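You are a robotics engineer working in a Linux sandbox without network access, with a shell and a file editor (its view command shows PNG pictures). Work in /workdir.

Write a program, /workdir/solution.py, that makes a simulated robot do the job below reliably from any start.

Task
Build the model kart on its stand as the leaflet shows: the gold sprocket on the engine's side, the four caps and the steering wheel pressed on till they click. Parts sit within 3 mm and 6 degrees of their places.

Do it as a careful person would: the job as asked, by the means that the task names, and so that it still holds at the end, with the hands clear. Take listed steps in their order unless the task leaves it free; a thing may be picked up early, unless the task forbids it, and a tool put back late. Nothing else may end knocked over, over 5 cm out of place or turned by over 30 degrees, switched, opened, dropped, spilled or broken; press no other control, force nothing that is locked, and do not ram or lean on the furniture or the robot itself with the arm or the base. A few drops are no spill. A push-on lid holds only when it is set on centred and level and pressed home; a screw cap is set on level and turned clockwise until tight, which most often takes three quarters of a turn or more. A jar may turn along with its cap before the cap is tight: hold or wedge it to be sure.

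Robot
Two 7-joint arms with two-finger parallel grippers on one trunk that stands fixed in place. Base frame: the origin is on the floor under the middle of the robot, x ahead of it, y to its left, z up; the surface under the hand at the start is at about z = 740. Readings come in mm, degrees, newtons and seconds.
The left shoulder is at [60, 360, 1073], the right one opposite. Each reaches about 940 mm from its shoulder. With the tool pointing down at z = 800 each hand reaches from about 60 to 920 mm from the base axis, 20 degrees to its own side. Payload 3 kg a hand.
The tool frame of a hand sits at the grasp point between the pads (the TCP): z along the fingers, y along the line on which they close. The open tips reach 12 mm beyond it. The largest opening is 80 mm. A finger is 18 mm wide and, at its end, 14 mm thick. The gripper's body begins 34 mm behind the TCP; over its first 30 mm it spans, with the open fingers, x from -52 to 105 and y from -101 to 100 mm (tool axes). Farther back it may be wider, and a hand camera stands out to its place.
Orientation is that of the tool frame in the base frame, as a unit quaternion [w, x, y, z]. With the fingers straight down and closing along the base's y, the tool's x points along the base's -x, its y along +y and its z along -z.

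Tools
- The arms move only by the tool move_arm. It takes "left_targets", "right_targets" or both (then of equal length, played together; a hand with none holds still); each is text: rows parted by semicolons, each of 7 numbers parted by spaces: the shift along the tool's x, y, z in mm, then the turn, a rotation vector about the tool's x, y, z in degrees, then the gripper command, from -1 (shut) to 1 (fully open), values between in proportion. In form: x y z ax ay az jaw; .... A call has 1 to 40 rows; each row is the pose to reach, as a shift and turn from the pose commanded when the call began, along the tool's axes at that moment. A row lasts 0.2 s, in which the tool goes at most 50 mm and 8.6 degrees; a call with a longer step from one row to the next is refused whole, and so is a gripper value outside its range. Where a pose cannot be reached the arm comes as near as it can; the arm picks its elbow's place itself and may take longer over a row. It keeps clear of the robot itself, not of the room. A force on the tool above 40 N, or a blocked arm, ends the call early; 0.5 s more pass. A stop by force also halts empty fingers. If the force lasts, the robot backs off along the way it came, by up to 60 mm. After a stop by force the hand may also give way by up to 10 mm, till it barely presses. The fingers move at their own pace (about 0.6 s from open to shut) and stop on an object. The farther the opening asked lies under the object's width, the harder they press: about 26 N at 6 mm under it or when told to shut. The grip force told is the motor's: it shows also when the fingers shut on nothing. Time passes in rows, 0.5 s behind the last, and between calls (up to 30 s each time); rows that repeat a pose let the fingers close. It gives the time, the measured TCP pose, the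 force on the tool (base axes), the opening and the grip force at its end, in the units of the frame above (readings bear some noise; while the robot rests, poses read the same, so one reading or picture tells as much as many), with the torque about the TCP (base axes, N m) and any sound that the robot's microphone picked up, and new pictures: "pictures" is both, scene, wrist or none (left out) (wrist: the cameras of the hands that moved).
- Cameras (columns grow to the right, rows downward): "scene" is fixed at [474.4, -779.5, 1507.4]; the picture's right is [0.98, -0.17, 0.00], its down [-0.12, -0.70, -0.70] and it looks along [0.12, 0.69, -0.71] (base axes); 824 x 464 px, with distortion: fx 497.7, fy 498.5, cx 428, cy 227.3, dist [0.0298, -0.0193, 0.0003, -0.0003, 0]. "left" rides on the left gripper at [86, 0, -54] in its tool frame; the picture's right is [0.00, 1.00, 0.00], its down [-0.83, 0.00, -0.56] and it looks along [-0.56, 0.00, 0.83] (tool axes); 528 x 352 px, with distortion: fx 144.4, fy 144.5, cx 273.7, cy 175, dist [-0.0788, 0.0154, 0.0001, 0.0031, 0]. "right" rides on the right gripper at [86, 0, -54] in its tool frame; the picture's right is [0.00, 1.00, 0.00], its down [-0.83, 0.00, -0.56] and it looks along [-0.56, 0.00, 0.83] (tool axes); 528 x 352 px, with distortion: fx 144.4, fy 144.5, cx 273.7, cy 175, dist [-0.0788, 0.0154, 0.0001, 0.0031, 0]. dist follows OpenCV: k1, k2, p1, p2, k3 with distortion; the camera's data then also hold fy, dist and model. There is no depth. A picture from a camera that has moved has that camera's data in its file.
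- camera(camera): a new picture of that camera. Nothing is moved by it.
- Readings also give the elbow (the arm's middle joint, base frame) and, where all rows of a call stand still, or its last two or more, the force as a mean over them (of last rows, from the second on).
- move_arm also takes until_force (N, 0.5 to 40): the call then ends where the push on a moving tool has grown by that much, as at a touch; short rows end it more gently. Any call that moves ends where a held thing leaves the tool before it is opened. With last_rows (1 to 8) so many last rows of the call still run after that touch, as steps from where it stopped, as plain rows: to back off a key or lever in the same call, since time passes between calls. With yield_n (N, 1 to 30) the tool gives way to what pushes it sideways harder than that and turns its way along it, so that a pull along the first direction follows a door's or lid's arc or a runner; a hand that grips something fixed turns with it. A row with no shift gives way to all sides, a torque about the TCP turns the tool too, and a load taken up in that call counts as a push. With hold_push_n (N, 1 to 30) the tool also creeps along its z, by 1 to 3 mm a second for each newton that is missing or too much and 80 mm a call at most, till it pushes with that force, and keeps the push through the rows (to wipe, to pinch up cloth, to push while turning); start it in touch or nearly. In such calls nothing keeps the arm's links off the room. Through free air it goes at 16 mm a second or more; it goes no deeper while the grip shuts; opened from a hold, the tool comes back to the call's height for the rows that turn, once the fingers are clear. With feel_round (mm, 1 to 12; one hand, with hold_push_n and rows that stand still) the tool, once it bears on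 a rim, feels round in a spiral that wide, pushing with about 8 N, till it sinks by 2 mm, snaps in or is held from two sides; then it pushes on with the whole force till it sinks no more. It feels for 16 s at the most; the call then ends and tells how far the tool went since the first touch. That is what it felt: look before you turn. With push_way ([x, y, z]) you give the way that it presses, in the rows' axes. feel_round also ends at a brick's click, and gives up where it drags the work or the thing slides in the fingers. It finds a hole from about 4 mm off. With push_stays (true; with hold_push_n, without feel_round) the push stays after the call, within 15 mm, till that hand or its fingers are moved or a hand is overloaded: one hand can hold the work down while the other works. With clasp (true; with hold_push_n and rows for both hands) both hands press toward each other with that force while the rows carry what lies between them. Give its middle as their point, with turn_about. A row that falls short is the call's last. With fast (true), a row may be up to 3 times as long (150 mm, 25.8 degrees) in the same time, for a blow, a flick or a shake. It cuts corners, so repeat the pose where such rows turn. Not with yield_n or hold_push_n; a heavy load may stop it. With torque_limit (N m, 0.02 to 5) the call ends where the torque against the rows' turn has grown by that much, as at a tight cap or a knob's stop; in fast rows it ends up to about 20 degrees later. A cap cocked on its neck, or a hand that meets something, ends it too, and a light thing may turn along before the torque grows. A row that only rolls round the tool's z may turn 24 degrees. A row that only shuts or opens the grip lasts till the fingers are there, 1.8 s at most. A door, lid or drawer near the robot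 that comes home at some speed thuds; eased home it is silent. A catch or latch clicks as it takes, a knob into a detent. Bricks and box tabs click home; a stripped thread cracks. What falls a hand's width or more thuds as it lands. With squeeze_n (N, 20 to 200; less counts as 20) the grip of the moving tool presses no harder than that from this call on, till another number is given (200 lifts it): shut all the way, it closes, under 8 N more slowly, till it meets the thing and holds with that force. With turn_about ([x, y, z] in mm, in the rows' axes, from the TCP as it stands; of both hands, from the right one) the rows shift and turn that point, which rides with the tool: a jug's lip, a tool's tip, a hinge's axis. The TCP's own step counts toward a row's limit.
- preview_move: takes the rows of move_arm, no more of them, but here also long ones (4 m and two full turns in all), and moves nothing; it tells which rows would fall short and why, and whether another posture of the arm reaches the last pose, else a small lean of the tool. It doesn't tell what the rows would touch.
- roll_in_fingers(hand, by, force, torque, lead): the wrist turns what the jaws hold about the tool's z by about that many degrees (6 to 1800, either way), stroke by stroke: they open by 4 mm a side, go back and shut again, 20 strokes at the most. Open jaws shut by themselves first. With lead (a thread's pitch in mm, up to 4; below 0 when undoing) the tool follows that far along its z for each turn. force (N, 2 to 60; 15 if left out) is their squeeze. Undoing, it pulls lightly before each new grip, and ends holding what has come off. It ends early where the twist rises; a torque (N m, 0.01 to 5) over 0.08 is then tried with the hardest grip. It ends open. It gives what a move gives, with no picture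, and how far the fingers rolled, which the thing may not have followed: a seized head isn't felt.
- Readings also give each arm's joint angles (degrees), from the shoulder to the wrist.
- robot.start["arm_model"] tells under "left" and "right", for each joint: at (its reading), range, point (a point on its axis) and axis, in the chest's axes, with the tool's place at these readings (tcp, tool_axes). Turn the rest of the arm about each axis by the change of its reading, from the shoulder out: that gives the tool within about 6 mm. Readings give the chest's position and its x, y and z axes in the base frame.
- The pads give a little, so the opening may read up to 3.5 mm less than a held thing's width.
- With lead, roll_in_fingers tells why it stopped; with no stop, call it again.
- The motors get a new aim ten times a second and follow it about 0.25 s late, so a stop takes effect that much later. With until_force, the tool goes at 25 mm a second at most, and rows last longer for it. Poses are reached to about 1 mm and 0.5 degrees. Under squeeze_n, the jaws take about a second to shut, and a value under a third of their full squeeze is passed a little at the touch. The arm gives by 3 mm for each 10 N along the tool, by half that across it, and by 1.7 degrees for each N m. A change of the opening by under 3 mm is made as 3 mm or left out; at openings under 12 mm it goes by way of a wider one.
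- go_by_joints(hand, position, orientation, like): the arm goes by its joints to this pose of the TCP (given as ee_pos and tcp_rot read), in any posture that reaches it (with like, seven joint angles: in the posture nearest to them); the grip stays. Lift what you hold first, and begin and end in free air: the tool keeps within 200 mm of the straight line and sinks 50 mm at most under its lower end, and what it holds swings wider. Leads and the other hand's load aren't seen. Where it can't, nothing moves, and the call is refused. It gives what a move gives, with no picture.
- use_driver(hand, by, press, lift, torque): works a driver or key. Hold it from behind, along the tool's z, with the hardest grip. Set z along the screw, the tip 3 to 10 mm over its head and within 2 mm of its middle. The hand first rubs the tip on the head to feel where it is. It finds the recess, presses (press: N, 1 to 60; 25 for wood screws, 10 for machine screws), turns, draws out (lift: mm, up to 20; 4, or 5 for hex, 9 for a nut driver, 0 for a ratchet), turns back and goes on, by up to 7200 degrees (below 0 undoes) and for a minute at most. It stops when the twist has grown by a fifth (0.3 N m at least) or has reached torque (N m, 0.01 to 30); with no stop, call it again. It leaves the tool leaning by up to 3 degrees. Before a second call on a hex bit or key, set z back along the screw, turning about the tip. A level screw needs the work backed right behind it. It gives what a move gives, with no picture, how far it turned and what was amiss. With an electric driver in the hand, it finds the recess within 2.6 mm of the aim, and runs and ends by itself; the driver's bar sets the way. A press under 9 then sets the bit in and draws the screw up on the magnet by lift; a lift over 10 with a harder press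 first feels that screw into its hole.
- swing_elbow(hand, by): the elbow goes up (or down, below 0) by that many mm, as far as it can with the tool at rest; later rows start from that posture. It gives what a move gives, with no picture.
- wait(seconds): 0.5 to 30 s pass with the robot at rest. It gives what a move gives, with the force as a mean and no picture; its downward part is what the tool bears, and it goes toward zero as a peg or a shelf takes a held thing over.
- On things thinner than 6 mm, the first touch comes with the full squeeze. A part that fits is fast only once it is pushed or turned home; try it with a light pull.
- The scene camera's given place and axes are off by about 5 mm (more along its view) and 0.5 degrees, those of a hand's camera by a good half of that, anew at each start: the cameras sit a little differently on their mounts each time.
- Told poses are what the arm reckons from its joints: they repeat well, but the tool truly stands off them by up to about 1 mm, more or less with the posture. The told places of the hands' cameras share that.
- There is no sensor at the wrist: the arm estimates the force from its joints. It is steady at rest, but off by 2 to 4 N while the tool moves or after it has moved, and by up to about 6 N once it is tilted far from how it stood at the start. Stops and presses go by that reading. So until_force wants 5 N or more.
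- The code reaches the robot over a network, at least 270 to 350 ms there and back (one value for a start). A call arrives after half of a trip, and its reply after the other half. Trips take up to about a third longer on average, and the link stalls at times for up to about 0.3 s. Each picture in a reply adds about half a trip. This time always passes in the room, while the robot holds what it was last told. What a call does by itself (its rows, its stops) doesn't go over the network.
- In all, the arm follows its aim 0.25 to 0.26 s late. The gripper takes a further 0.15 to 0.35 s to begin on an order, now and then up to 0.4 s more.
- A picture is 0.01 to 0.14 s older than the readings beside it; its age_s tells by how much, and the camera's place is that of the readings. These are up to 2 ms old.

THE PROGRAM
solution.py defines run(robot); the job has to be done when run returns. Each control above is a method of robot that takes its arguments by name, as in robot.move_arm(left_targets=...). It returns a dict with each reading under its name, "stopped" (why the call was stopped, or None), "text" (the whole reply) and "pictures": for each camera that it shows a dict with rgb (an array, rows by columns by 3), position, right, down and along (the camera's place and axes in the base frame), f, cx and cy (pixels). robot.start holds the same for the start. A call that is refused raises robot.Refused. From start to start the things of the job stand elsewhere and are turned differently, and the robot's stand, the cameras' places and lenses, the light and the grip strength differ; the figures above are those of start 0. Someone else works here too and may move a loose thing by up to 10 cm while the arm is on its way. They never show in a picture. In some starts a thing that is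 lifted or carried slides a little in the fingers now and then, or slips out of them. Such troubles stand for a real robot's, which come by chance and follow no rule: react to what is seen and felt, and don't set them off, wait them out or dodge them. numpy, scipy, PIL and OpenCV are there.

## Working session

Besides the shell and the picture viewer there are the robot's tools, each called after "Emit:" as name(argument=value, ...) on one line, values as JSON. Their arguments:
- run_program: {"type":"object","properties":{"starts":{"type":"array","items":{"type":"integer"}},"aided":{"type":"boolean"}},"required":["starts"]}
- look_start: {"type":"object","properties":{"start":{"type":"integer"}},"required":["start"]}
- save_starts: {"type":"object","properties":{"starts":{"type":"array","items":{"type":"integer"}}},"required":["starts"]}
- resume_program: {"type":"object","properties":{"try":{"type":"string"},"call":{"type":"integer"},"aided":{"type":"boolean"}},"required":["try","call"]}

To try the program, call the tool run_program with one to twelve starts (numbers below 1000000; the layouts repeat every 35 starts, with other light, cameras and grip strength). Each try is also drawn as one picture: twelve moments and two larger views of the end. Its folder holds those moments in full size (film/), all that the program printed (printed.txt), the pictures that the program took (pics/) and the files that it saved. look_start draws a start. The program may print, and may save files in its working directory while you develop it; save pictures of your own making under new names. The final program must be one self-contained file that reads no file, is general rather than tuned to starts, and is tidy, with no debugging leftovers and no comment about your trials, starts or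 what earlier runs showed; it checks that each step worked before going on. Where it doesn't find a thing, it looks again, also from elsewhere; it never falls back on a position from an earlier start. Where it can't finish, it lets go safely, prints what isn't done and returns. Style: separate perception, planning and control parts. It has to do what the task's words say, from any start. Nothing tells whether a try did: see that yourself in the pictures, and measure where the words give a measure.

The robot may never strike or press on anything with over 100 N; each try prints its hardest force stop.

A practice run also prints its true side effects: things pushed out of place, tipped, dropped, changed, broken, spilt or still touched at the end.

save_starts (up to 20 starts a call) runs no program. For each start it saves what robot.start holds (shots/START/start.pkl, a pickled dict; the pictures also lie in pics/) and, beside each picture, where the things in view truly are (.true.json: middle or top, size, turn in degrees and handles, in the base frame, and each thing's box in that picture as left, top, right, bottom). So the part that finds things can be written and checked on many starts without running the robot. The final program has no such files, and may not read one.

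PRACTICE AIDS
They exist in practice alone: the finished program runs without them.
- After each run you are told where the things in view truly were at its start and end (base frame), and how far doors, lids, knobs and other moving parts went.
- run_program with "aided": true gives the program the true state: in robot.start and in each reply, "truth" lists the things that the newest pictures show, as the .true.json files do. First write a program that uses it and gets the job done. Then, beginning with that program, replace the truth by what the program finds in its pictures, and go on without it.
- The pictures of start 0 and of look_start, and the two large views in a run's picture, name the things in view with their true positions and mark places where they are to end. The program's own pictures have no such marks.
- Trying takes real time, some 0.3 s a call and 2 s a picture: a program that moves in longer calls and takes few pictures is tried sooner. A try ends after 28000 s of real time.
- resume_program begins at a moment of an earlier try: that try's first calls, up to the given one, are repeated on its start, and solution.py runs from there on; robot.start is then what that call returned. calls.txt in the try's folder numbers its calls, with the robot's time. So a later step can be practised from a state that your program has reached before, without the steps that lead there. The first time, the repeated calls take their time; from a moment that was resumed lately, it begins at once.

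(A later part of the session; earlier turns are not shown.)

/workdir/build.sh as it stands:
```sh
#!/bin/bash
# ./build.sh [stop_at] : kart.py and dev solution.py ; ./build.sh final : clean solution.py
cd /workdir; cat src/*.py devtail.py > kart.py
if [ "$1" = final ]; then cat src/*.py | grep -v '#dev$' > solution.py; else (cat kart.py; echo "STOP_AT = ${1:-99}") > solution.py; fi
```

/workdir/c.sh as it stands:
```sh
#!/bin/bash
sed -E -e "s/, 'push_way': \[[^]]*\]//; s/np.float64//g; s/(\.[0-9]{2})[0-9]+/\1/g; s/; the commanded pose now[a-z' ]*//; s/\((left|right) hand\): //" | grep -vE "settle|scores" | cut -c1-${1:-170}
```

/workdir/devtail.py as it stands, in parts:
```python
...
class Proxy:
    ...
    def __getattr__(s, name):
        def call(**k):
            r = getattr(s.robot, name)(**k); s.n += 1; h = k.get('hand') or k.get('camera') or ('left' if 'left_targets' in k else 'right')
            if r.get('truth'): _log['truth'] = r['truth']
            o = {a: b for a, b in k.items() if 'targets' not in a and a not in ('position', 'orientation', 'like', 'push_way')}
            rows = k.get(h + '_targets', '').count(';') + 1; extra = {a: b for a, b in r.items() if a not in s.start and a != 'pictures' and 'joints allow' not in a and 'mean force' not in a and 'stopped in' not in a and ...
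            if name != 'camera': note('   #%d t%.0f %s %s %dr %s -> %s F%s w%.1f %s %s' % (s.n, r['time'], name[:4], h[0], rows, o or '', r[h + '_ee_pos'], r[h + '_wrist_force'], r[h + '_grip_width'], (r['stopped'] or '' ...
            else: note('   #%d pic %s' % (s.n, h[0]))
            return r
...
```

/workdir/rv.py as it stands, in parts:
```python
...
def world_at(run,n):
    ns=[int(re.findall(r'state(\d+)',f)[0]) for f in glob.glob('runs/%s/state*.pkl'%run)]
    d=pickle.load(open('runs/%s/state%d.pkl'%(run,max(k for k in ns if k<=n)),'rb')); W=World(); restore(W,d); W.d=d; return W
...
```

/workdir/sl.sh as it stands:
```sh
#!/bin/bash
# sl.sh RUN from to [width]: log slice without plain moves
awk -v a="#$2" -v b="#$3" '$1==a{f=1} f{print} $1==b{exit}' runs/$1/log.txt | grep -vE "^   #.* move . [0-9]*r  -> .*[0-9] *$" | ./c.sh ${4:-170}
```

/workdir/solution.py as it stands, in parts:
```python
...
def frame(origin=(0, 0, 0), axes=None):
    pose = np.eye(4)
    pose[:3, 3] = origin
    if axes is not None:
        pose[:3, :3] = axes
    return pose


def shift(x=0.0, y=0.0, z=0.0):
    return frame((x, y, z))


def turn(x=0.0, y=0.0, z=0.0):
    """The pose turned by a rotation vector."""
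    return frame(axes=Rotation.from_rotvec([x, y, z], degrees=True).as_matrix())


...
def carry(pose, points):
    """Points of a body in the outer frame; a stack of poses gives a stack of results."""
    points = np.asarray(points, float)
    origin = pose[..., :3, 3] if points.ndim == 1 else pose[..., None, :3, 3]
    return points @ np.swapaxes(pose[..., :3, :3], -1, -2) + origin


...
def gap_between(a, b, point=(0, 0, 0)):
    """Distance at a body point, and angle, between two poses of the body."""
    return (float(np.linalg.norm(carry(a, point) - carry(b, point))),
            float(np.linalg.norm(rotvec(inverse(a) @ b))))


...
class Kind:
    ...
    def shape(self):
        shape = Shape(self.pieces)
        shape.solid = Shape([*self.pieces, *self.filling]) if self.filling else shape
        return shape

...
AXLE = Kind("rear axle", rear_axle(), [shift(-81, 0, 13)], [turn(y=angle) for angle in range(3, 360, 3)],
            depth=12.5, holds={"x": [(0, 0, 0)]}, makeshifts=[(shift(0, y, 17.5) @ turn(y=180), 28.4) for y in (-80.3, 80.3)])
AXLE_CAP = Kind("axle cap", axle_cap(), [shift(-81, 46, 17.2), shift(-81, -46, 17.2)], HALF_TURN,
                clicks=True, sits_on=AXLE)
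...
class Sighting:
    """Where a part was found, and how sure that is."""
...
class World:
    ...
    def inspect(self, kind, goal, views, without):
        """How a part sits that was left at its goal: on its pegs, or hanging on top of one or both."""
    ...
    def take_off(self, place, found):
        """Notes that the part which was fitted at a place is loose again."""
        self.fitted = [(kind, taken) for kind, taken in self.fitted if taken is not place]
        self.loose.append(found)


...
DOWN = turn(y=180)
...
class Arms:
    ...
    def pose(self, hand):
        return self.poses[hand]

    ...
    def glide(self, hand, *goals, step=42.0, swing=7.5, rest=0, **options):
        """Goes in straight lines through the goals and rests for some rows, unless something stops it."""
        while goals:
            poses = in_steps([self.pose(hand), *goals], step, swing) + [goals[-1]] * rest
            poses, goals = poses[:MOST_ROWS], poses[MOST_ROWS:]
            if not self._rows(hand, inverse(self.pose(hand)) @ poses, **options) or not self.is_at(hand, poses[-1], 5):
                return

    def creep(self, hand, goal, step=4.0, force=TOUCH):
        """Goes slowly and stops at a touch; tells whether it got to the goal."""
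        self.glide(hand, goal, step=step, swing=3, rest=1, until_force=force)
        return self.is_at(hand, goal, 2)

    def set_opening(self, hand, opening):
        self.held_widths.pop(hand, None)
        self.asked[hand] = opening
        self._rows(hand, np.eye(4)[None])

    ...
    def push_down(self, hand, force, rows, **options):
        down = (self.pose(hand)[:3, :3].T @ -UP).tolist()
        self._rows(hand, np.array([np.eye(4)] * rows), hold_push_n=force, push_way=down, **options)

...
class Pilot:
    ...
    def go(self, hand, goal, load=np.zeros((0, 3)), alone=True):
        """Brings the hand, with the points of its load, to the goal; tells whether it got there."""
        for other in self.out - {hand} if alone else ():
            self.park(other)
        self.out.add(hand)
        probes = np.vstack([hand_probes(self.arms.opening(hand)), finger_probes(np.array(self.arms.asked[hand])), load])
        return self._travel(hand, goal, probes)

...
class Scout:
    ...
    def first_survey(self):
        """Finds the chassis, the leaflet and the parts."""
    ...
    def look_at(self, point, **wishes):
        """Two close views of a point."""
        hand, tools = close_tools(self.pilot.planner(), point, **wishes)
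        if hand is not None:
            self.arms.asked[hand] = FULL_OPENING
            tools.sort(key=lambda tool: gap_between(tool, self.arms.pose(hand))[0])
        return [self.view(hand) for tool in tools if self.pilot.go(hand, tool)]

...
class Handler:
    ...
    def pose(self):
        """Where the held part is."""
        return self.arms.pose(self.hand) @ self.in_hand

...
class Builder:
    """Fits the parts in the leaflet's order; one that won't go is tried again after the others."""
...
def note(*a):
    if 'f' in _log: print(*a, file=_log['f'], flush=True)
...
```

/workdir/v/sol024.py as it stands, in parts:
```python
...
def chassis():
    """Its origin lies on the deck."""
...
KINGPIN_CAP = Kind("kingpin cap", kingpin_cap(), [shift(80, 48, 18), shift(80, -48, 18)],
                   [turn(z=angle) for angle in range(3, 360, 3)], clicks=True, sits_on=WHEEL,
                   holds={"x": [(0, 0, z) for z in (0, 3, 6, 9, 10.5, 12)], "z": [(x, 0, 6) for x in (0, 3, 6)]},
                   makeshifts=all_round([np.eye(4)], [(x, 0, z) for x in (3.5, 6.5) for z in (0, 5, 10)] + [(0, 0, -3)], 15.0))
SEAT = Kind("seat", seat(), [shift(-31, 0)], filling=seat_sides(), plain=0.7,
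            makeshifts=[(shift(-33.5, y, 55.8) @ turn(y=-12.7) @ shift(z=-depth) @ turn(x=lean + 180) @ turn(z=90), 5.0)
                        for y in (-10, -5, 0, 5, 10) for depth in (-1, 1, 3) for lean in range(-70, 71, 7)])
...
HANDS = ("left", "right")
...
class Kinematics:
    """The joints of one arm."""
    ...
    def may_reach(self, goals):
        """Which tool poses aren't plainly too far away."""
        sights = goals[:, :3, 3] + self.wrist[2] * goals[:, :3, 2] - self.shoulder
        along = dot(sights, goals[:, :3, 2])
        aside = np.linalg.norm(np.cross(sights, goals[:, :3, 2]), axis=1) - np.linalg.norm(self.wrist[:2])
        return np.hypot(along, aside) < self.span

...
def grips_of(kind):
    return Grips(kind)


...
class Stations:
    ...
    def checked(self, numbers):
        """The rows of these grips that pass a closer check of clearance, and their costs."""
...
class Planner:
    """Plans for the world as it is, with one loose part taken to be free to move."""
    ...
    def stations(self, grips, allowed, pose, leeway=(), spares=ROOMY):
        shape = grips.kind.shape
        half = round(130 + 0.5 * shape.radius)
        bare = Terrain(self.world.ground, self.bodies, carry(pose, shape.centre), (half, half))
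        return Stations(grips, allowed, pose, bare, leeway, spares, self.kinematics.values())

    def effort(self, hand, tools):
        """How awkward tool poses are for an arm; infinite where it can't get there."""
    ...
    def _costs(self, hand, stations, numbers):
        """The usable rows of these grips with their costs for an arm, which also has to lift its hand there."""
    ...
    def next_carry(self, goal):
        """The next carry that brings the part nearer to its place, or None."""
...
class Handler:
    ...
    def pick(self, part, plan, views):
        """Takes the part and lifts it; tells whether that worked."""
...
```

View /workdir/v/a.png

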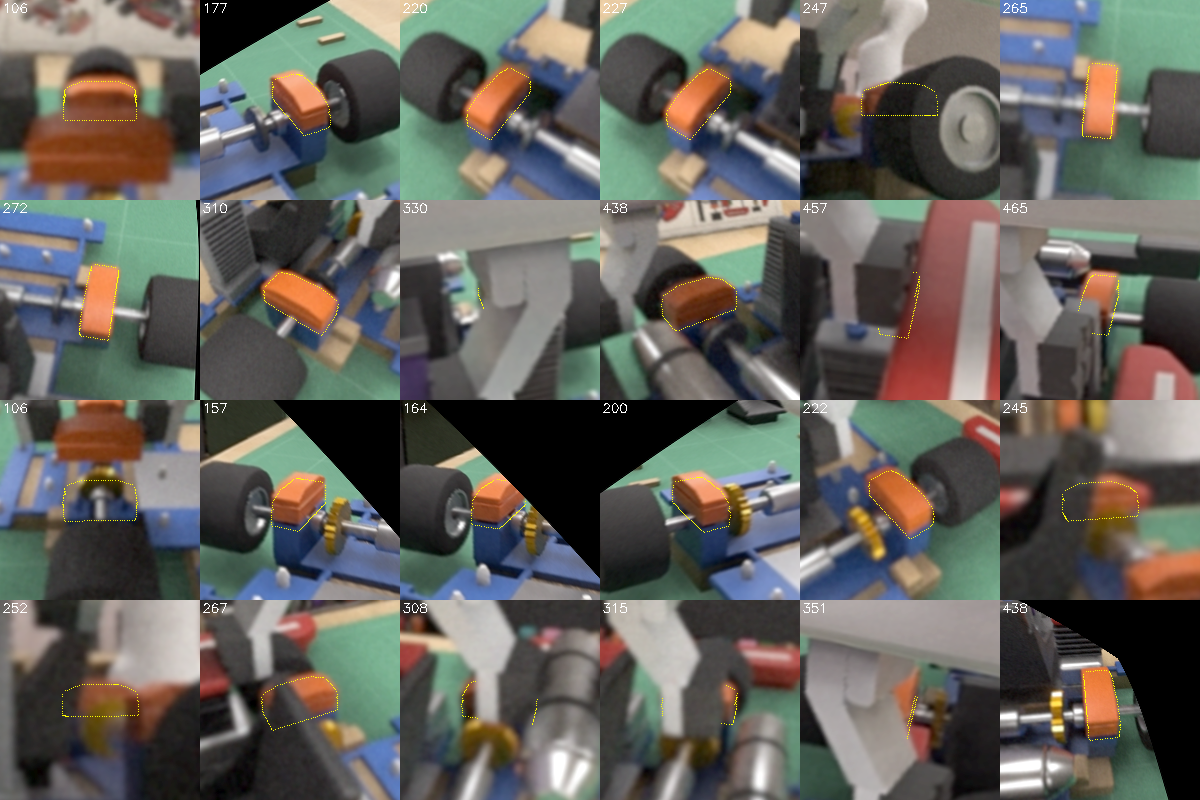

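```bash
cd /workdir; ls runs/024_start93/state*.pkl | tr '\n' ' ' | cut -c1-300; echo /workdir/runs/024_start93/state123.pkl > resume.txt; ./build.sh; cat >> solution.py <<'EOF'
def _exp(b):
    b.scout.first_survey(); a = b.arms; h = 'left'; w = b.world
    goal = w.chassis @ AXLE_CAP.places[1]; t0 = a.pose(h)
    views = b.scout.look_at(carry(goal, AXLE_CAP.shape.centre), away=70)
    w.inspect(AXLE_CAP, goal, views, AXLE_CAP.places[1]); w.inspect(AXLE, w.chassis @ AXLE.places[0], views, AXLE.places[0])
    b.pilot.go(h, shift(z=10) @ t0); a.set_opening(h, 0)
    for f in (20, 30):
        a.creep(h, shift(z=-16) @ t0); a.creep(h, shift(z=-32) @ t0, step=1)
        a.push_down(h, f, 12); a.push_down(h, 4, 5)
        a.glide(h, shift(z=3) @ a.pose(h), step=0.5); a.glide(h, t0, step=7); a.robot.wait(seconds=2)
    views = b.scout.look_at(carry(goal, AXLE_CAP.shape.centre), away=70)
    w.inspect(AXLE_CAP, goal, views, AXLE_CAP.places[1])
    print(''.join(l[:150].rstrip() + '\n' for l in open('log.txt') if 'settle' not in l and 'pic' not in l))
Builder.build = _exp
Builder.withdraw = lambda s: None
EOF
for d in runs/0{20,21,24}*; do awk '/^=====/{k=$2$3} k=="axlecap"&&/^plan/{n=split($0,a,"["); g=a[n]} k=="axlecap"&&/hold_push_n.: (20|25|30)/{c++} /checkpoint/&&k=="axlecap"{if(c>1||g!~/^-?0.0 -?0.0/)printf "%d %s; ", c, substr(g,1,index(g,"|")-1); c=0}' $d/log.txt; done
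```

```text
runs/024_start93/state123.pkl runs/024_start93/state144.pkl runs/024_start93/state164.pkl runs/024_start93/state185.pkl runs/024_start93/state206.pkl runs/024_start93/state227.pkl runs/024_start93/state252.pkl runs/024_start93/state272.pkl runs/024_start93/state294.pkl runs/024_start93/state315.pkl 
1 0.0 -2.9 14.9 ; 1 0.0 2.9 19.9 ; 1 0.0 -2.9 14.9 ; 1 0.0 -2.9 14.9 ; 1 0.0 2.5 14.9 ; 1 0.0 -2.9 14.9 ; 1 0.0 -5.4 17.4 ; 2 0.0 0.0 14.9 ; 1 0.0 -2.5 14.9 ; 1 0.0 2.9 14.9 ; 2 0.0 -9.6 17.4 ; 1 0.0 2.9 14.9 ; 1 0.0 -2.9 14.9 ; 1 0.0 2.5 14.9 ; 1 0.0 10.0 14.9 ; 1 0.0 11.7 16.9 ; 1 0.0 5.9 17.3 ; 1 0.0 -2.9 14.9 ; 1 0.0 2.5 14.9 ; 1 0.0 10.0 14.9 ; 1 0.0 -2.5 14.9 ; 1 0.0 0.9 17.3 ; 1 0.0 -7.9 17.4 ; 1 0.0 0.9 17.3 ; 1 0.0 4.6 14.9 ; 4 0.0 -9.6 14.9 ; 1 0.0 10.9 17.3 ; 
```

Emit:
resume_program(try="024_start93", call=123)

```text
start 93: the program ran to its end; ended at 299 s after 24 calls; force stops 0; side effects: none; picture: runs/025_start93/film.png
truly, at the start (base frame, mm): kart rear axle middle [593.0, 285.0, 770.0], turned -90.0 degrees; kart front wheel middle [678.0, -151.0, 768.0], turned -75.0 degrees; side pod middle [406.0, 168.0, 761.0], turned -90.0 degrees; kart front wheel middle [575.0, -139.0, 768.0], turned -81.0 degrees; side pod middle [405.0, -8.0, 761.0], turned -90.0 degrees; kart seat middle [661.0, 377.0, 779.0], turned -90.0 degrees; kart engine middle [606.0, 385.0, 772.0], turned -66.0 degrees; kart radiator middle [425.0, 544.0, 753.0], turned -166.0 degrees; kart silencer middle [431.0, 441.0, 766.0], turned -150.0 degrees; steering column middle [597.0, -285.0, 776.0], turned 52.0 degrees; kart fuel tank middle [539.0, -188.0, 766.0], turned 73.0 degrees; number panel middle [493.0, -242.0, 777.0], turned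 177.0 degrees; nose cone middle [550.0, -367.0, 752.0], turned -107.0 degrees; kart rear bumper middle [692.0, 446.0, 764.0], turned 94.0 degrees; axle cap middle [363.0, 263.0, 747.0], turned 105.0 degrees; kingpin cap middle [686.0, -233.0, 756.0], turned -128.0 degrees
truly, at the end (base frame, mm): kart rear axle middle [545.0, 164.0, 781.0], turned -90.0 degrees; kart front wheel middle [678.0, -151.0, 768.0], turned -75.0 degrees; side pod middle [406.0, 168.0, 761.0], turned -90.0 degrees; kart front wheel middle [575.0, -139.0, 768.0], turned -81.0 degrees; side pod middle [406.0, -8.0, 761.0], turned -90.0 degrees; kart seat middle [661.0, 377.0, 779.0], turned -90.0 degrees; kart engine middle [606.0, 385.0, 772.0], turned -66.0 degrees; kart radiator middle [425.0, 544.0, 753.0], turned -166.0 degrees; kart silencer middle [431.0, 441.0, 766.0], turned -150.0 degrees; steering column middle [597.0, -285.0, 776.0], turned 52.0 degrees; kart fuel tank middle [539.0, -188.0, 766.0], turned 73.0 degrees; number panel middle [494.0, -242.0, 777.0], turned 177.0 degrees; nose cone middle [550.0, -368.0, 752.0], turned -106.0 degrees; kart rear bumper middle [692.0, 446.0, 764.0], turned 94.0 degrees; axle cap middle [592.0, 164.0, 792.0], turned 91.0 degrees; kingpin cap middle [686.0, -233.0, 756.0], turned -128.0 degrees
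   #124 t253 move l 6r  -> [499.6, 96.8, 860.5] F[0.0, 0.1, -0.9] w80.0
   #126 t255 move l 4r  -> [559.7, 200.0, 859.5] F[0.7, -2.1, -0.2] w80.0
inspect axle cap 2 [1.1 1.0 1.7 | 0.9 1.4 0.6] 1.24 True at 500.1 163.6 791.9 yaw -89 tilt 2
inspect rear axle 2 [1.0 0.6 -0.2 | -0.1 -2.5 0.5] 0.9 True at 545.8 163.9 779.3 yaw -90 tilt 3
   #128 t258 move l 6r  -> [499.1, 164.6, 847.0] F[1.4, -1.5, 0.7] w80.0
   #129 t260 move l 1r  -> [499.2, 164.7, 847.0] F[1.3, -1.4, 0.5] w0.0
   #130 t262 move l 8r {'until_force': 7.0} -> [498.7, 164.9, 821.3] F[0.0, -0.4, 1.8] w0.0
   #131 t266 move l 18r {'until_force': 7.0} -> [498.6, 165.0, 812.6] F[1.2, -0.9, 1.9] w0.0 row 14 (left hand): TOUCH; the commanded pose now lies on
   #132 t269 move l 12r {'hold_push_n': 20} -> [498.3, 164.7, 811.2] F[-4.4, 3.9, 20.7] w0.0
   #133 t271 move l 5r {'hold_push_n': 4} -> [498.5, 164.9, 812.2] F[-0.1, 0.6, 5.3] w0.0
   #134 t273 move l 6r  -> [498.6, 164.8, 813.4] F[1.0, -0.3, -0.5] w0.0
   #135 t274 move l 4r  -> [498.8, 164.7, 837.5] F[-0.1, -0.9, -1.7] w0.0
   #136 t277 wait r 1r {'seconds': 2} -> [432.1, -501.1, 1050.1] F[-1.0, -2.6, 2.1] w80.0
   #137 t279 move l 6r {'until_force': 7.0} -> [499.2, 164.6, 821.0] F[0.5, -0.8, 0.9] w0.0
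   #138 t283 move l 17r {'until_force': 7.0} -> [499.1, 164.1, 812.5] F[0.8, -0.8, 0.6] w0.0 row 14 (left hand): TOUCH; the commanded pose now lies on
   #139 t286 move l 12r {'hold_push_n': 30} -> [498.4, 164.5, 810.9] F[-7.2, 3.3, 29.7] w0.0
   #140 t288 move l 5r {'hold_push_n': 4} -> [498.8, 164.5, 811.4] F[-0.4, -0.7, 5.2] w0.0
   #141 t290 move l 6r  -> [498.5, 164.4, 812.4] F[0.2, -0.9, -0.6] w0.0
   #142 t292 move l 4r  -> [498.8, 164.7, 837.6] F[-0.5, -0.5, -0.9] w0.0
   #143 t294 wait r 1r {'seconds': 2} -> [432.2, -501.0, 1050.2] F[-1.7, -2.4, 2.0] w80.0
   #144 t297 move l 6r  -> [499.6, 96.9, 860.1] F[0.3, -0.7, -0.8] w79.6
   #146 t299 move l 4r  -> [560.1, 198.9, 859.3] F[0.2, 0.5, -0.6] w79.6
inspect axle cap 2 [0.7 0.9 0.7 | -1.5 1.7 0.3] 1.17 True at 500.2 164.0 790.8 yaw -90 tilt 2

Not fitted: front wheel, front wheel, kingpin cap, kingpin cap, seat, radiator, engine, fuel tank, silencer, steering column, steering wheel, nose cone, number panel, rear bumper, side pod, side pod
```

```bash
cd /workdir; ./build.sh; cat >> solution.py <<'EOF'
def _exp(b):
    b.scout.first_survey(); a = b.arms; h = 'left'; w = b.world
    goal = w.chassis @ AXLE_CAP.places[1]; t0 = a.pose(h)
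    level = min((shift(z=0) @ goal @ shift(z=15) @ DOWN @ turn(z=s) for s in (90, -90)), key=lambda t: gap_between(t, t0)[1])
    def tips(t, f):
        a.set_opening(h, 0); a.creep(h, shift(z=-16) @ t); a.creep(h, shift(z=-32) @ t, step=1)
        a.push_down(h, f, 12); a.push_down(h, 4, 5); a.glide(h, t, step=5)
    def pull():
        note('PULL'); a.set_opening(h, 42); a.creep(h, shift(z=1.5) @ level); a.set_opening(h, 0)
        a.creep(h, shift(z=6) @ a.pose(h), step=0.5, force=7); a.push_down(h, 3, 8); a.set_opening(h, 42); a.glide(h, t0, step=7)
    tips(t0, 30); pull()
    tips(frame(t0[:3, 3], level[:3, :3]), 20); pull()
    tips(frame(t0[:3, 3], level[:3, :3]), 30); pull()
    print(''.join(l[:130].rstrip() + '\n' for l in open('log.txt') if 'hold_push' in l or 'PULL' in l or 'heard' in l or ' 13r' in l or 'TOUCH' in l))
Builder.build = _exp
Builder.withdraw = lambda s: None
EOF
```

```text
(no output)
```

Emit:
resume_program(try="024_start93", call=123)

```text
start 93: the program ran to its end; ended at 341 s after 39 calls; force stops 0; side effects: none; picture: runs/026_start93/film.png
truly, at the start (base frame, mm): kart rear axle middle [593.0, 285.0, 770.0], turned -90.0 degrees; kart front wheel middle [678.0, -151.0, 768.0], turned -75.0 degrees; side pod middle [406.0, 168.0, 761.0], turned -90.0 degrees; kart front wheel middle [575.0, -139.0, 768.0], turned -81.0 degrees; side pod middle [405.0, -8.0, 761.0], turned -90.0 degrees; kart seat middle [661.0, 377.0, 779.0], turned -90.0 degrees; kart engine middle [606.0, 385.0, 772.0], turned -66.0 degrees; kart radiator middle [425.0, 544.0, 753.0], turned -166.0 degrees; kart silencer middle [431.0, 441.0, 766.0], turned -150.0 degrees; steering column middle [597.0, -285.0, 776.0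], turned 52.0 degrees; kart fuel tank middle [539.0, -188.0, 766.0], turned 73.0 degrees; number panel middle [493.0, -242.0, 777.0], turned 177.0 degrees; nose cone middle [550.0, -367.0, 752.0], turned -107.0 degrees; kart rear bumper middle [692.0, 446.0, 764.0], turned 94.0 degrees; axle cap middle [363.0, 263.0, 747.0], turned 105.0 degrees; kingpin cap middle [686.0, -233.0, 756.0], turned -128.0 degrees
truly, at the end (base frame, mm): kart rear axle middle [545.0, 164.0, 781.0], turned -90.0 degrees; kart front wheel middle [678.0, -151.0, 768.0], turned -75.0 degrees; side pod middle [406.0, 168.0, 761.0], turned -90.0 degrees; kart front wheel middle [575.0, -139.0, 768.0], turned -81.0 degrees; side pod middle [406.0, -8.0, 761.0], turned -90.0 degrees; kart seat middle [661.0, 377.0, 779.0], turned -90.0 degrees; kart engine middle [606.0, 385.0, 772.0], turned -66.0 degrees; kart radiator middle [425.0, 544.0, 753.0], turned -166.0 degrees; kart silencer middle [431.0, 441.0, 766.0], turned -150.0 degrees; steering column middle [597.0, -285.0, 776.0], turned 52.0 degrees; kart fuel tank middle [539.0, -188.0, 766.0], turned 73.0 degrees; number panel middle [494.0, -242.0, 777.0], turned 177.0 degrees; nose cone middle [550.0, -368.0, 752.0], turned -106.0 degrees; kart rear bumper middle [692.0, 446.0, 764.0], turned 94.0 degrees; axle cap middle [592.0, 164.0, 792.0], turned 91.0 degrees; kingpin cap middle [686.0, -233.0, 756.0], turned -128.0 degrees
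   #126 t256 move l 18r {'until_force': 7.0} -> [498.9, 164.6, 812.5] F[1.0, -1.0, 2.1] w0.0 row 14 (left hand): TOUCH; the comman
   #127 t260 move l 12r {'hold_push_n': 30} -> [498.9, 164.9, 810.6] F[-6.4, 1.7, 29.4] w0.0
   #128 t262 move l 5r {'hold_push_n': 4} -> [499.0, 164.9, 811.1] F[0.4, -1.5, 4.1] w0.0
PULL
   #133 t274 move l 13r {'until_force': 7} -> [499.2, 165.5, 805.5] F[-0.7, -0.8, -2.9] w29.5
   #134 t276 move l 8r {'hold_push_n': 3} -> [499.3, 164.7, 800.4] F[0.6, -1.8, 3.1] w29.5
   #139 t287 move l 17r {'until_force': 7.0} -> [498.9, 164.9, 810.5] F[0.3, -0.3, 1.3] w0.0 row 14 (left hand): TOUCH; the comman
   #140 t290 move l 12r {'hold_push_n': 20} -> [499.1, 164.7, 810.3] F[-6.5, 3.2, 26.8] w0.0
   #141 t292 move l 5r {'hold_push_n': 4} -> [498.7, 164.9, 810.5] F[0.6, 0.2, 4.0] w0.0
PULL
   #146 t304 move l 13r {'until_force': 7} -> [499.8, 165.5, 805.5] F[0.2, -0.6, -2.6] w29.5
   #147 t306 move l 8r {'hold_push_n': 3} -> [499.7, 165.8, 800.2] F[0.3, -0.2, 2.6] w29.5
   #152 t317 move l 17r {'until_force': 7.0} -> [499.0, 165.5, 810.6] F[0.4, -1.4, 0.5] w0.0 row 15 (left hand): TOUCH; the comman
   #153 t321 move l 12r {'hold_push_n': 30} -> [499.2, 165.3, 810.4] F[-6.1, 3.1, 27.4] w0.0
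   #154 t322 move l 5r {'hold_push_n': 4} -> [498.9, 165.4, 810.6] F[0.6, -0.7, 3.4] w0.0
PULL
   #159 t335 move l 13r {'until_force': 7} -> [499.2, 164.9, 805.4] F[-0.1, -0.7, -2.0] w29.5
   #160 t337 move l 8r {'hold_push_n': 3} -> [499.9, 164.6, 799.7] F[0.2, 0.2, 2.1] w29.5

Not fitted: front wheel, front wheel, kingpin cap, kingpin cap, seat, radiator, engine, fuel tank, silencer, steering column, steering wheel, nose cone, number panel, rear bumper, side pod, side pod
```

```bash
cd /workdir; ./build.sh 3; cat >> solution.py <<'EOF'
_b = Builder.build
def _exp(b):
    b.scout.first_survey(); w = b.world; b.scout.first_survey = lambda: None
    w.take_off(AXLE_CAP.places[1], Sighting(AXLE_CAP, w.chassis @ AXLE_CAP.places[1], 0))
    try: _b(b)
    finally: print(''.join(l[:130].rstrip() + '\n' for l in open('log.txt') if 'hold_push' in l or 'heard' in l or 'TOUCH' in l or l[:4] in ('plan', 'exam', 'down')))
Builder.build = _exp
EOF
```

```text
(no output)
```

Emit:
resume_program(try="024_start93", call=123)

```text
start 93: the program ran to its end; ended at 303 s after 24 calls; force stops 0; side effects: none; picture: runs/027_start93/film.png
truly, at the start (base frame, mm): kart rear axle middle [593.0, 285.0, 770.0], turned -90.0 degrees; kart front wheel middle [678.0, -151.0, 768.0], turned -75.0 degrees; side pod middle [406.0, 168.0, 761.0], turned -90.0 degrees; kart front wheel middle [575.0, -139.0, 768.0], turned -81.0 degrees; side pod middle [405.0, -8.0, 761.0], turned -90.0 degrees; kart seat middle [661.0, 377.0, 779.0], turned -90.0 degrees; kart engine middle [606.0, 385.0, 772.0], turned -66.0 degrees; kart radiator middle [425.0, 544.0, 753.0], turned -166.0 degrees; kart silencer middle [431.0, 441.0, 766.0], turned -150.0 degrees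; steering column middle [597.0, -285.0, 776.0], turned 52.0 degrees; kart fuel tank middle [539.0, -188.0, 766.0], turned 73.0 degrees; number panel middle [493.0, -242.0, 777.0], turned 177.0 degrees; nose cone middle [550.0, -367.0, 752.0], turned -107.0 degrees; kart rear bumper middle [692.0, 446.0, 764.0], turned 94.0 degrees; axle cap middle [363.0, 263.0, 747.0], turned 105.0 degrees; kingpin cap middle [686.0, -233.0, 756.0], turned -128.0 degrees
truly, at the end (base frame, mm): kart rear axle middle [545.0, 164.0, 781.0], turned -90.0 degrees; kart front wheel middle [678.0, -151.0, 768.0], turned -75.0 degrees; side pod middle [406.0, 168.0, 761.0], turned -90.0 degrees; kart front wheel middle [575.0, -139.0, 768.0], turned -81.0 degrees; side pod middle [406.0, -8.0, 761.0], turned -90.0 degrees; kart seat middle [661.0, 377.0, 779.0], turned -90.0 degrees; kart engine middle [606.0, 385.0, 772.0], turned -66.0 degrees; kart radiator middle [425.0, 544.0, 753.0], turned -166.0 degrees; kart silencer middle [431.0, 441.0, 766.0], turned -150.0 degrees; steering column middle [597.0, -285.0, 776.0], turned 52.0 degrees; kart fuel tank middle [539.0, -188.0, 766.0], turned 73.0 degrees; number panel middle [494.0, -242.0, 777.0], turned 177.0 degrees; nose cone middle [550.0, -368.0, 752.0], turned -106.0 degrees; kart rear bumper middle [692.0, 446.0, 764.0], turned 94.0 degrees; axle cap middle [592.0, 164.0, 792.0], turned 91.0 degrees; kingpin cap middle [686.0, -233.0, 756.0], turned -128.0 degrees
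examine axle cap (1.18, array([2.8, 0.5]), 'at 499.5 163.4 792.5 yaw 90 tilt 0')
plan axle cap ('left', True, False, 1.3, 30.001111665580538, 44.00111166558054, 41.00111166558054, '[499.5 163.4 800.9 | 180.0 0.7
   #140 t282 move l 17r {'until_force': 7.0} -> [500.3, 164.1, 801.0] F[0.0, -1.7, 1.0] w29.5 row 12 (left hand): TOUCH; the comma
down [ 0.3 -0.   2. ]
   #141 t285 move l 12r {'hold_push_n': 20} -> [500.5, 164.0, 800.6] F[-4.5, 0.1, 19.4] w29.5
   #142 t288 move l 12r {'hold_push_n': 25} -> [500.6, 164.0, 800.5] F[-6.7, 1.4, 26.2] w29.5
   #143 t292 move l 12r {'hold_push_n': 30} -> [500.5, 164.4, 799.1] F[-10.1, 3.6, 30.7] w29.5
   #144 t293 move l 5r {'hold_push_n': 4} -> [500.5, 164.4, 799.1] F[-2.0, -0.7, 6.2] w29.5

Stopped: dev stop
Not fitted: front wheel, front wheel, kingpin cap, kingpin cap, seat, radiator, engine, fuel tank, silencer, steering column, steering wheel, nose cone, number panel, rear bumper, side pod, side pod
```

```bash
cd /workdir; grep -vE "settle|pic " runs/027_start93/log.txt | tail -22 | cut -c1-150; grep -c . runs/027_start93/calls.txt; tail -12 runs/027_start93/calls.txt
```

```text
grip 29.5 30.001111665580538
   #132 t271 move l 6r {'until_force': 14.0} -> [499.6, 163.9, 817.1] F[-0.2, 0.7, -0.5] w29.5  
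   #133 t272 move l 2r  -> [500.2, 164.2, 841.1] F[0.5, -1.7, -0.5] w29.5  
in hand [0.2 -0.0 0.6 | -0.1 0.0 0.0] 1.16 at 499.6 163.3 831.8 yaw 90 tilt 0
   #135 t274 move l 3r  -> [499.4, 166.0, 829.1] F[0.0, -1.8, 1.5] w29.5  
in hand [-0.2 -0.0 0.2 | 0.1 0.5 -0.1] 1.31 at 498.9 165.2 819.8 yaw 90 tilt 1
   #137 t277 move l 6r {'until_force': 10.5} -> [500.0, 165.3, 810.4] F[0.5, -1.1, 0.0] w29.5  
in hand [0.2 0.0 -0.3 | -0.1 -1.1 0.1] 1.3 at 499.8 164.7 802.1 yaw 90 tilt 1
chassis [1.1 0.9 0.7 | 0.1 0.1 0.0] 0.61 4234
aim [0.9 0.3 11.2 | 1.0 0.2 -0.2]
   #139 t279 move l 2r {'until_force': 7.0} -> [500.1, 164.1, 808.1] F[1.0, -0.3, 0.5] w29.5  
   #140 t282 move l 17r {'until_force': 7.0} -> [500.3, 164.1, 801.0] F[0.0, -1.7, 1.0] w29.5 row 12 (left hand): TOUCH; the commanded pose now lies o
down [ 0.3 -0.   2. ]
   #141 t285 move l 12r {'hold_push_n': 20} -> [500.5, 164.0, 800.6] F[-4.5, 0.1, 19.4] w29.5  
   #142 t288 move l 12r {'hold_push_n': 25} -> [500.6, 164.0, 800.5] F[-6.7, 1.4, 26.2] w29.5  
   #143 t292 move l 12r {'hold_push_n': 30} -> [500.5, 164.4, 799.1] F[-10.1, 3.6, 30.7] w29.5  
   #144 t293 move l 5r {'hold_push_n': 4} -> [500.5, 164.4, 799.1] F[-2.0, -0.7, 6.2] w29.5  
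   #145 t295 move l 1r  -> [500.5, 164.5, 799.1] F[-0.1, -1.7, 0.6] w40.6  
   #146 t297 move l 4r  -> [500.3, 165.0, 822.5] F[1.4, -0.5, -0.6] w40.6  
== checkpoint 146 fitted 3 real 56 cpu 4 MB 202
   #147 t303 move l 27r  -> [430.1, 500.7, 1050.3] F[-0.8, -1.2, -1.6] w40.6  
END real 59 cpu 4
147
136 274.5 s camera
137 276.7 s move_arm
138 277.1 s camera
139 278.6 s move_arm
140 281.9 s move_arm
141 285.1 s move_arm
142 288.4 s move_arm
143 291.6 s move_arm
144 293.4 s move_arm
145 295.1 s move_arm
146 296.8 s move_arm
147 303.1 s move_arm
```

```bash
cd /workdir; export OMP_NUM_THREADS=1 OPENBLAS_NUM_THREADS=1; sed -i "s/if a not in s.start and a != 'pictures'/if (a not in s.start or a == 'heard') and a != 'pictures'/" devtail.py; ./build.sh; cat > t.py <<'EOF'
from rv import *
for run,k,n in (('024_start89',SEAT,260),('024_start94',KINGPIN_CAP,260)):
    W=world_at(run,n); K={h:Kinematics(W.d['start'],h) for h in HANDS}; p=[p for p in W.loose if p.kind is k][0]; g=grips_of(k)
    for fit in (W.fitted,[]):
        W.fitted=fit; P=Planner(W,K,p); s=P.stations(g,True,p.pose); r,c=s.checked(np.arange(len(g.tools)))
        print(k.name,len(fit),'stations',len(s.grips),'checked',len(r),'square',g.square[s.grips[r]].sum(),[(h,np.isfinite(P.effort(h,s.tools[r])).sum(),np.isfinite(P._costs(h,s,np.arange(len(g.tools)))[1]).sum()) for h in HANDS])
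        if k is SEAT and fit:
            t=p.pose@g.tools[~g.square]; t=t[t[:,2,2]<-0.55]; print(' makeshift',len(t),[(h,K[h].may_reach(t).sum(),np.isfinite(P.effort(h,t)).sum()) for h in HANDS])
            t=p.pose@g.tools[g.square]; t=t[(t[:,2,2]<-0.55)&(abs(t[:,2,1])<.5)][::20]; print(' square',len(t),[(h,K[h].may_reach(t).sum(),np.isfinite(P.effort(h,t)).sum()) for h in HANDS])
        c=P.next_carry(W.chassis@k.places[-1]); print('   ',c and (c.final,round(c.cost,1),c.pick.hand))
EOF
python t.py; ./sl.sh 024_start94 204 226 140 | grep -E "^(plan|reach|grip|pick|confirm)"
```

```text
seat 9 stations 34 checked 14 square 14 [('left', 0, 0), ('right', 0, 0)]
 makeshift 450 [('left', 0, 0), ('right', 0, 0)]
 square 508 [('left', 0, 0), ('right', 65, 30)]
    None
seat 0 stations 333 checked 207 square 207 [('left', 0, 0), ('right', 18, 18)]
    (True, 3.6, 'right')
kingpin cap 6 stations 6 checked 2 square 0 [('left', 0, 0), ('right', 2, 2)]
    (False, 8.3, 'right')
kingpin cap 0 stations 323 checked 232 square 184 [('left', 8, 8), ('right', 230, 230)]
    (True, 1.7, 'right')
plan kingpin cap None
plan seat ('right', False, False, 3.7, 5.57, 35.57, 35.57, '[845.2 -88.7 813.6 | -30.6 162.4 4.1]', '[-33.2 23.4 63.2 | 119.3 119.3 -15.7]')
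confirm [-0.1 0.4 -0.6 | 1.5 -0.2 0.8] 0.46 [0.0 0.1 -0.1 | 0.1 -0.1 0.2] 0.41 at 856.5 -53.4 778.9 yaw 112 tilt 0 TRUE  seat [-0.5 -1.6  0.
reach True [0.4 0.5 0.2 | 0.2 0.0 0.1]
grip 5.7 5.57
pick failed 4.8 5.57
plan seat ('right', False, False, 6.6, 52.66, 66.66, 66.66, '[851.3 -53.6 771.2 | -173.5 -16.5 -34.7]', '[1.0 25.6 3.9 | 85.5 -85.5 57.1]')
confirm [-0.8 0.1 0.2 | -0.4 0.3 0.0] 0.77 [-0.6 0.1 0.0 | 0.3 0.4 -0.5] 0.54 at 887.4 -52.4 770.7 yaw 101 tilt 45 TRUE  seat [-0.4 -1.6  0.
```

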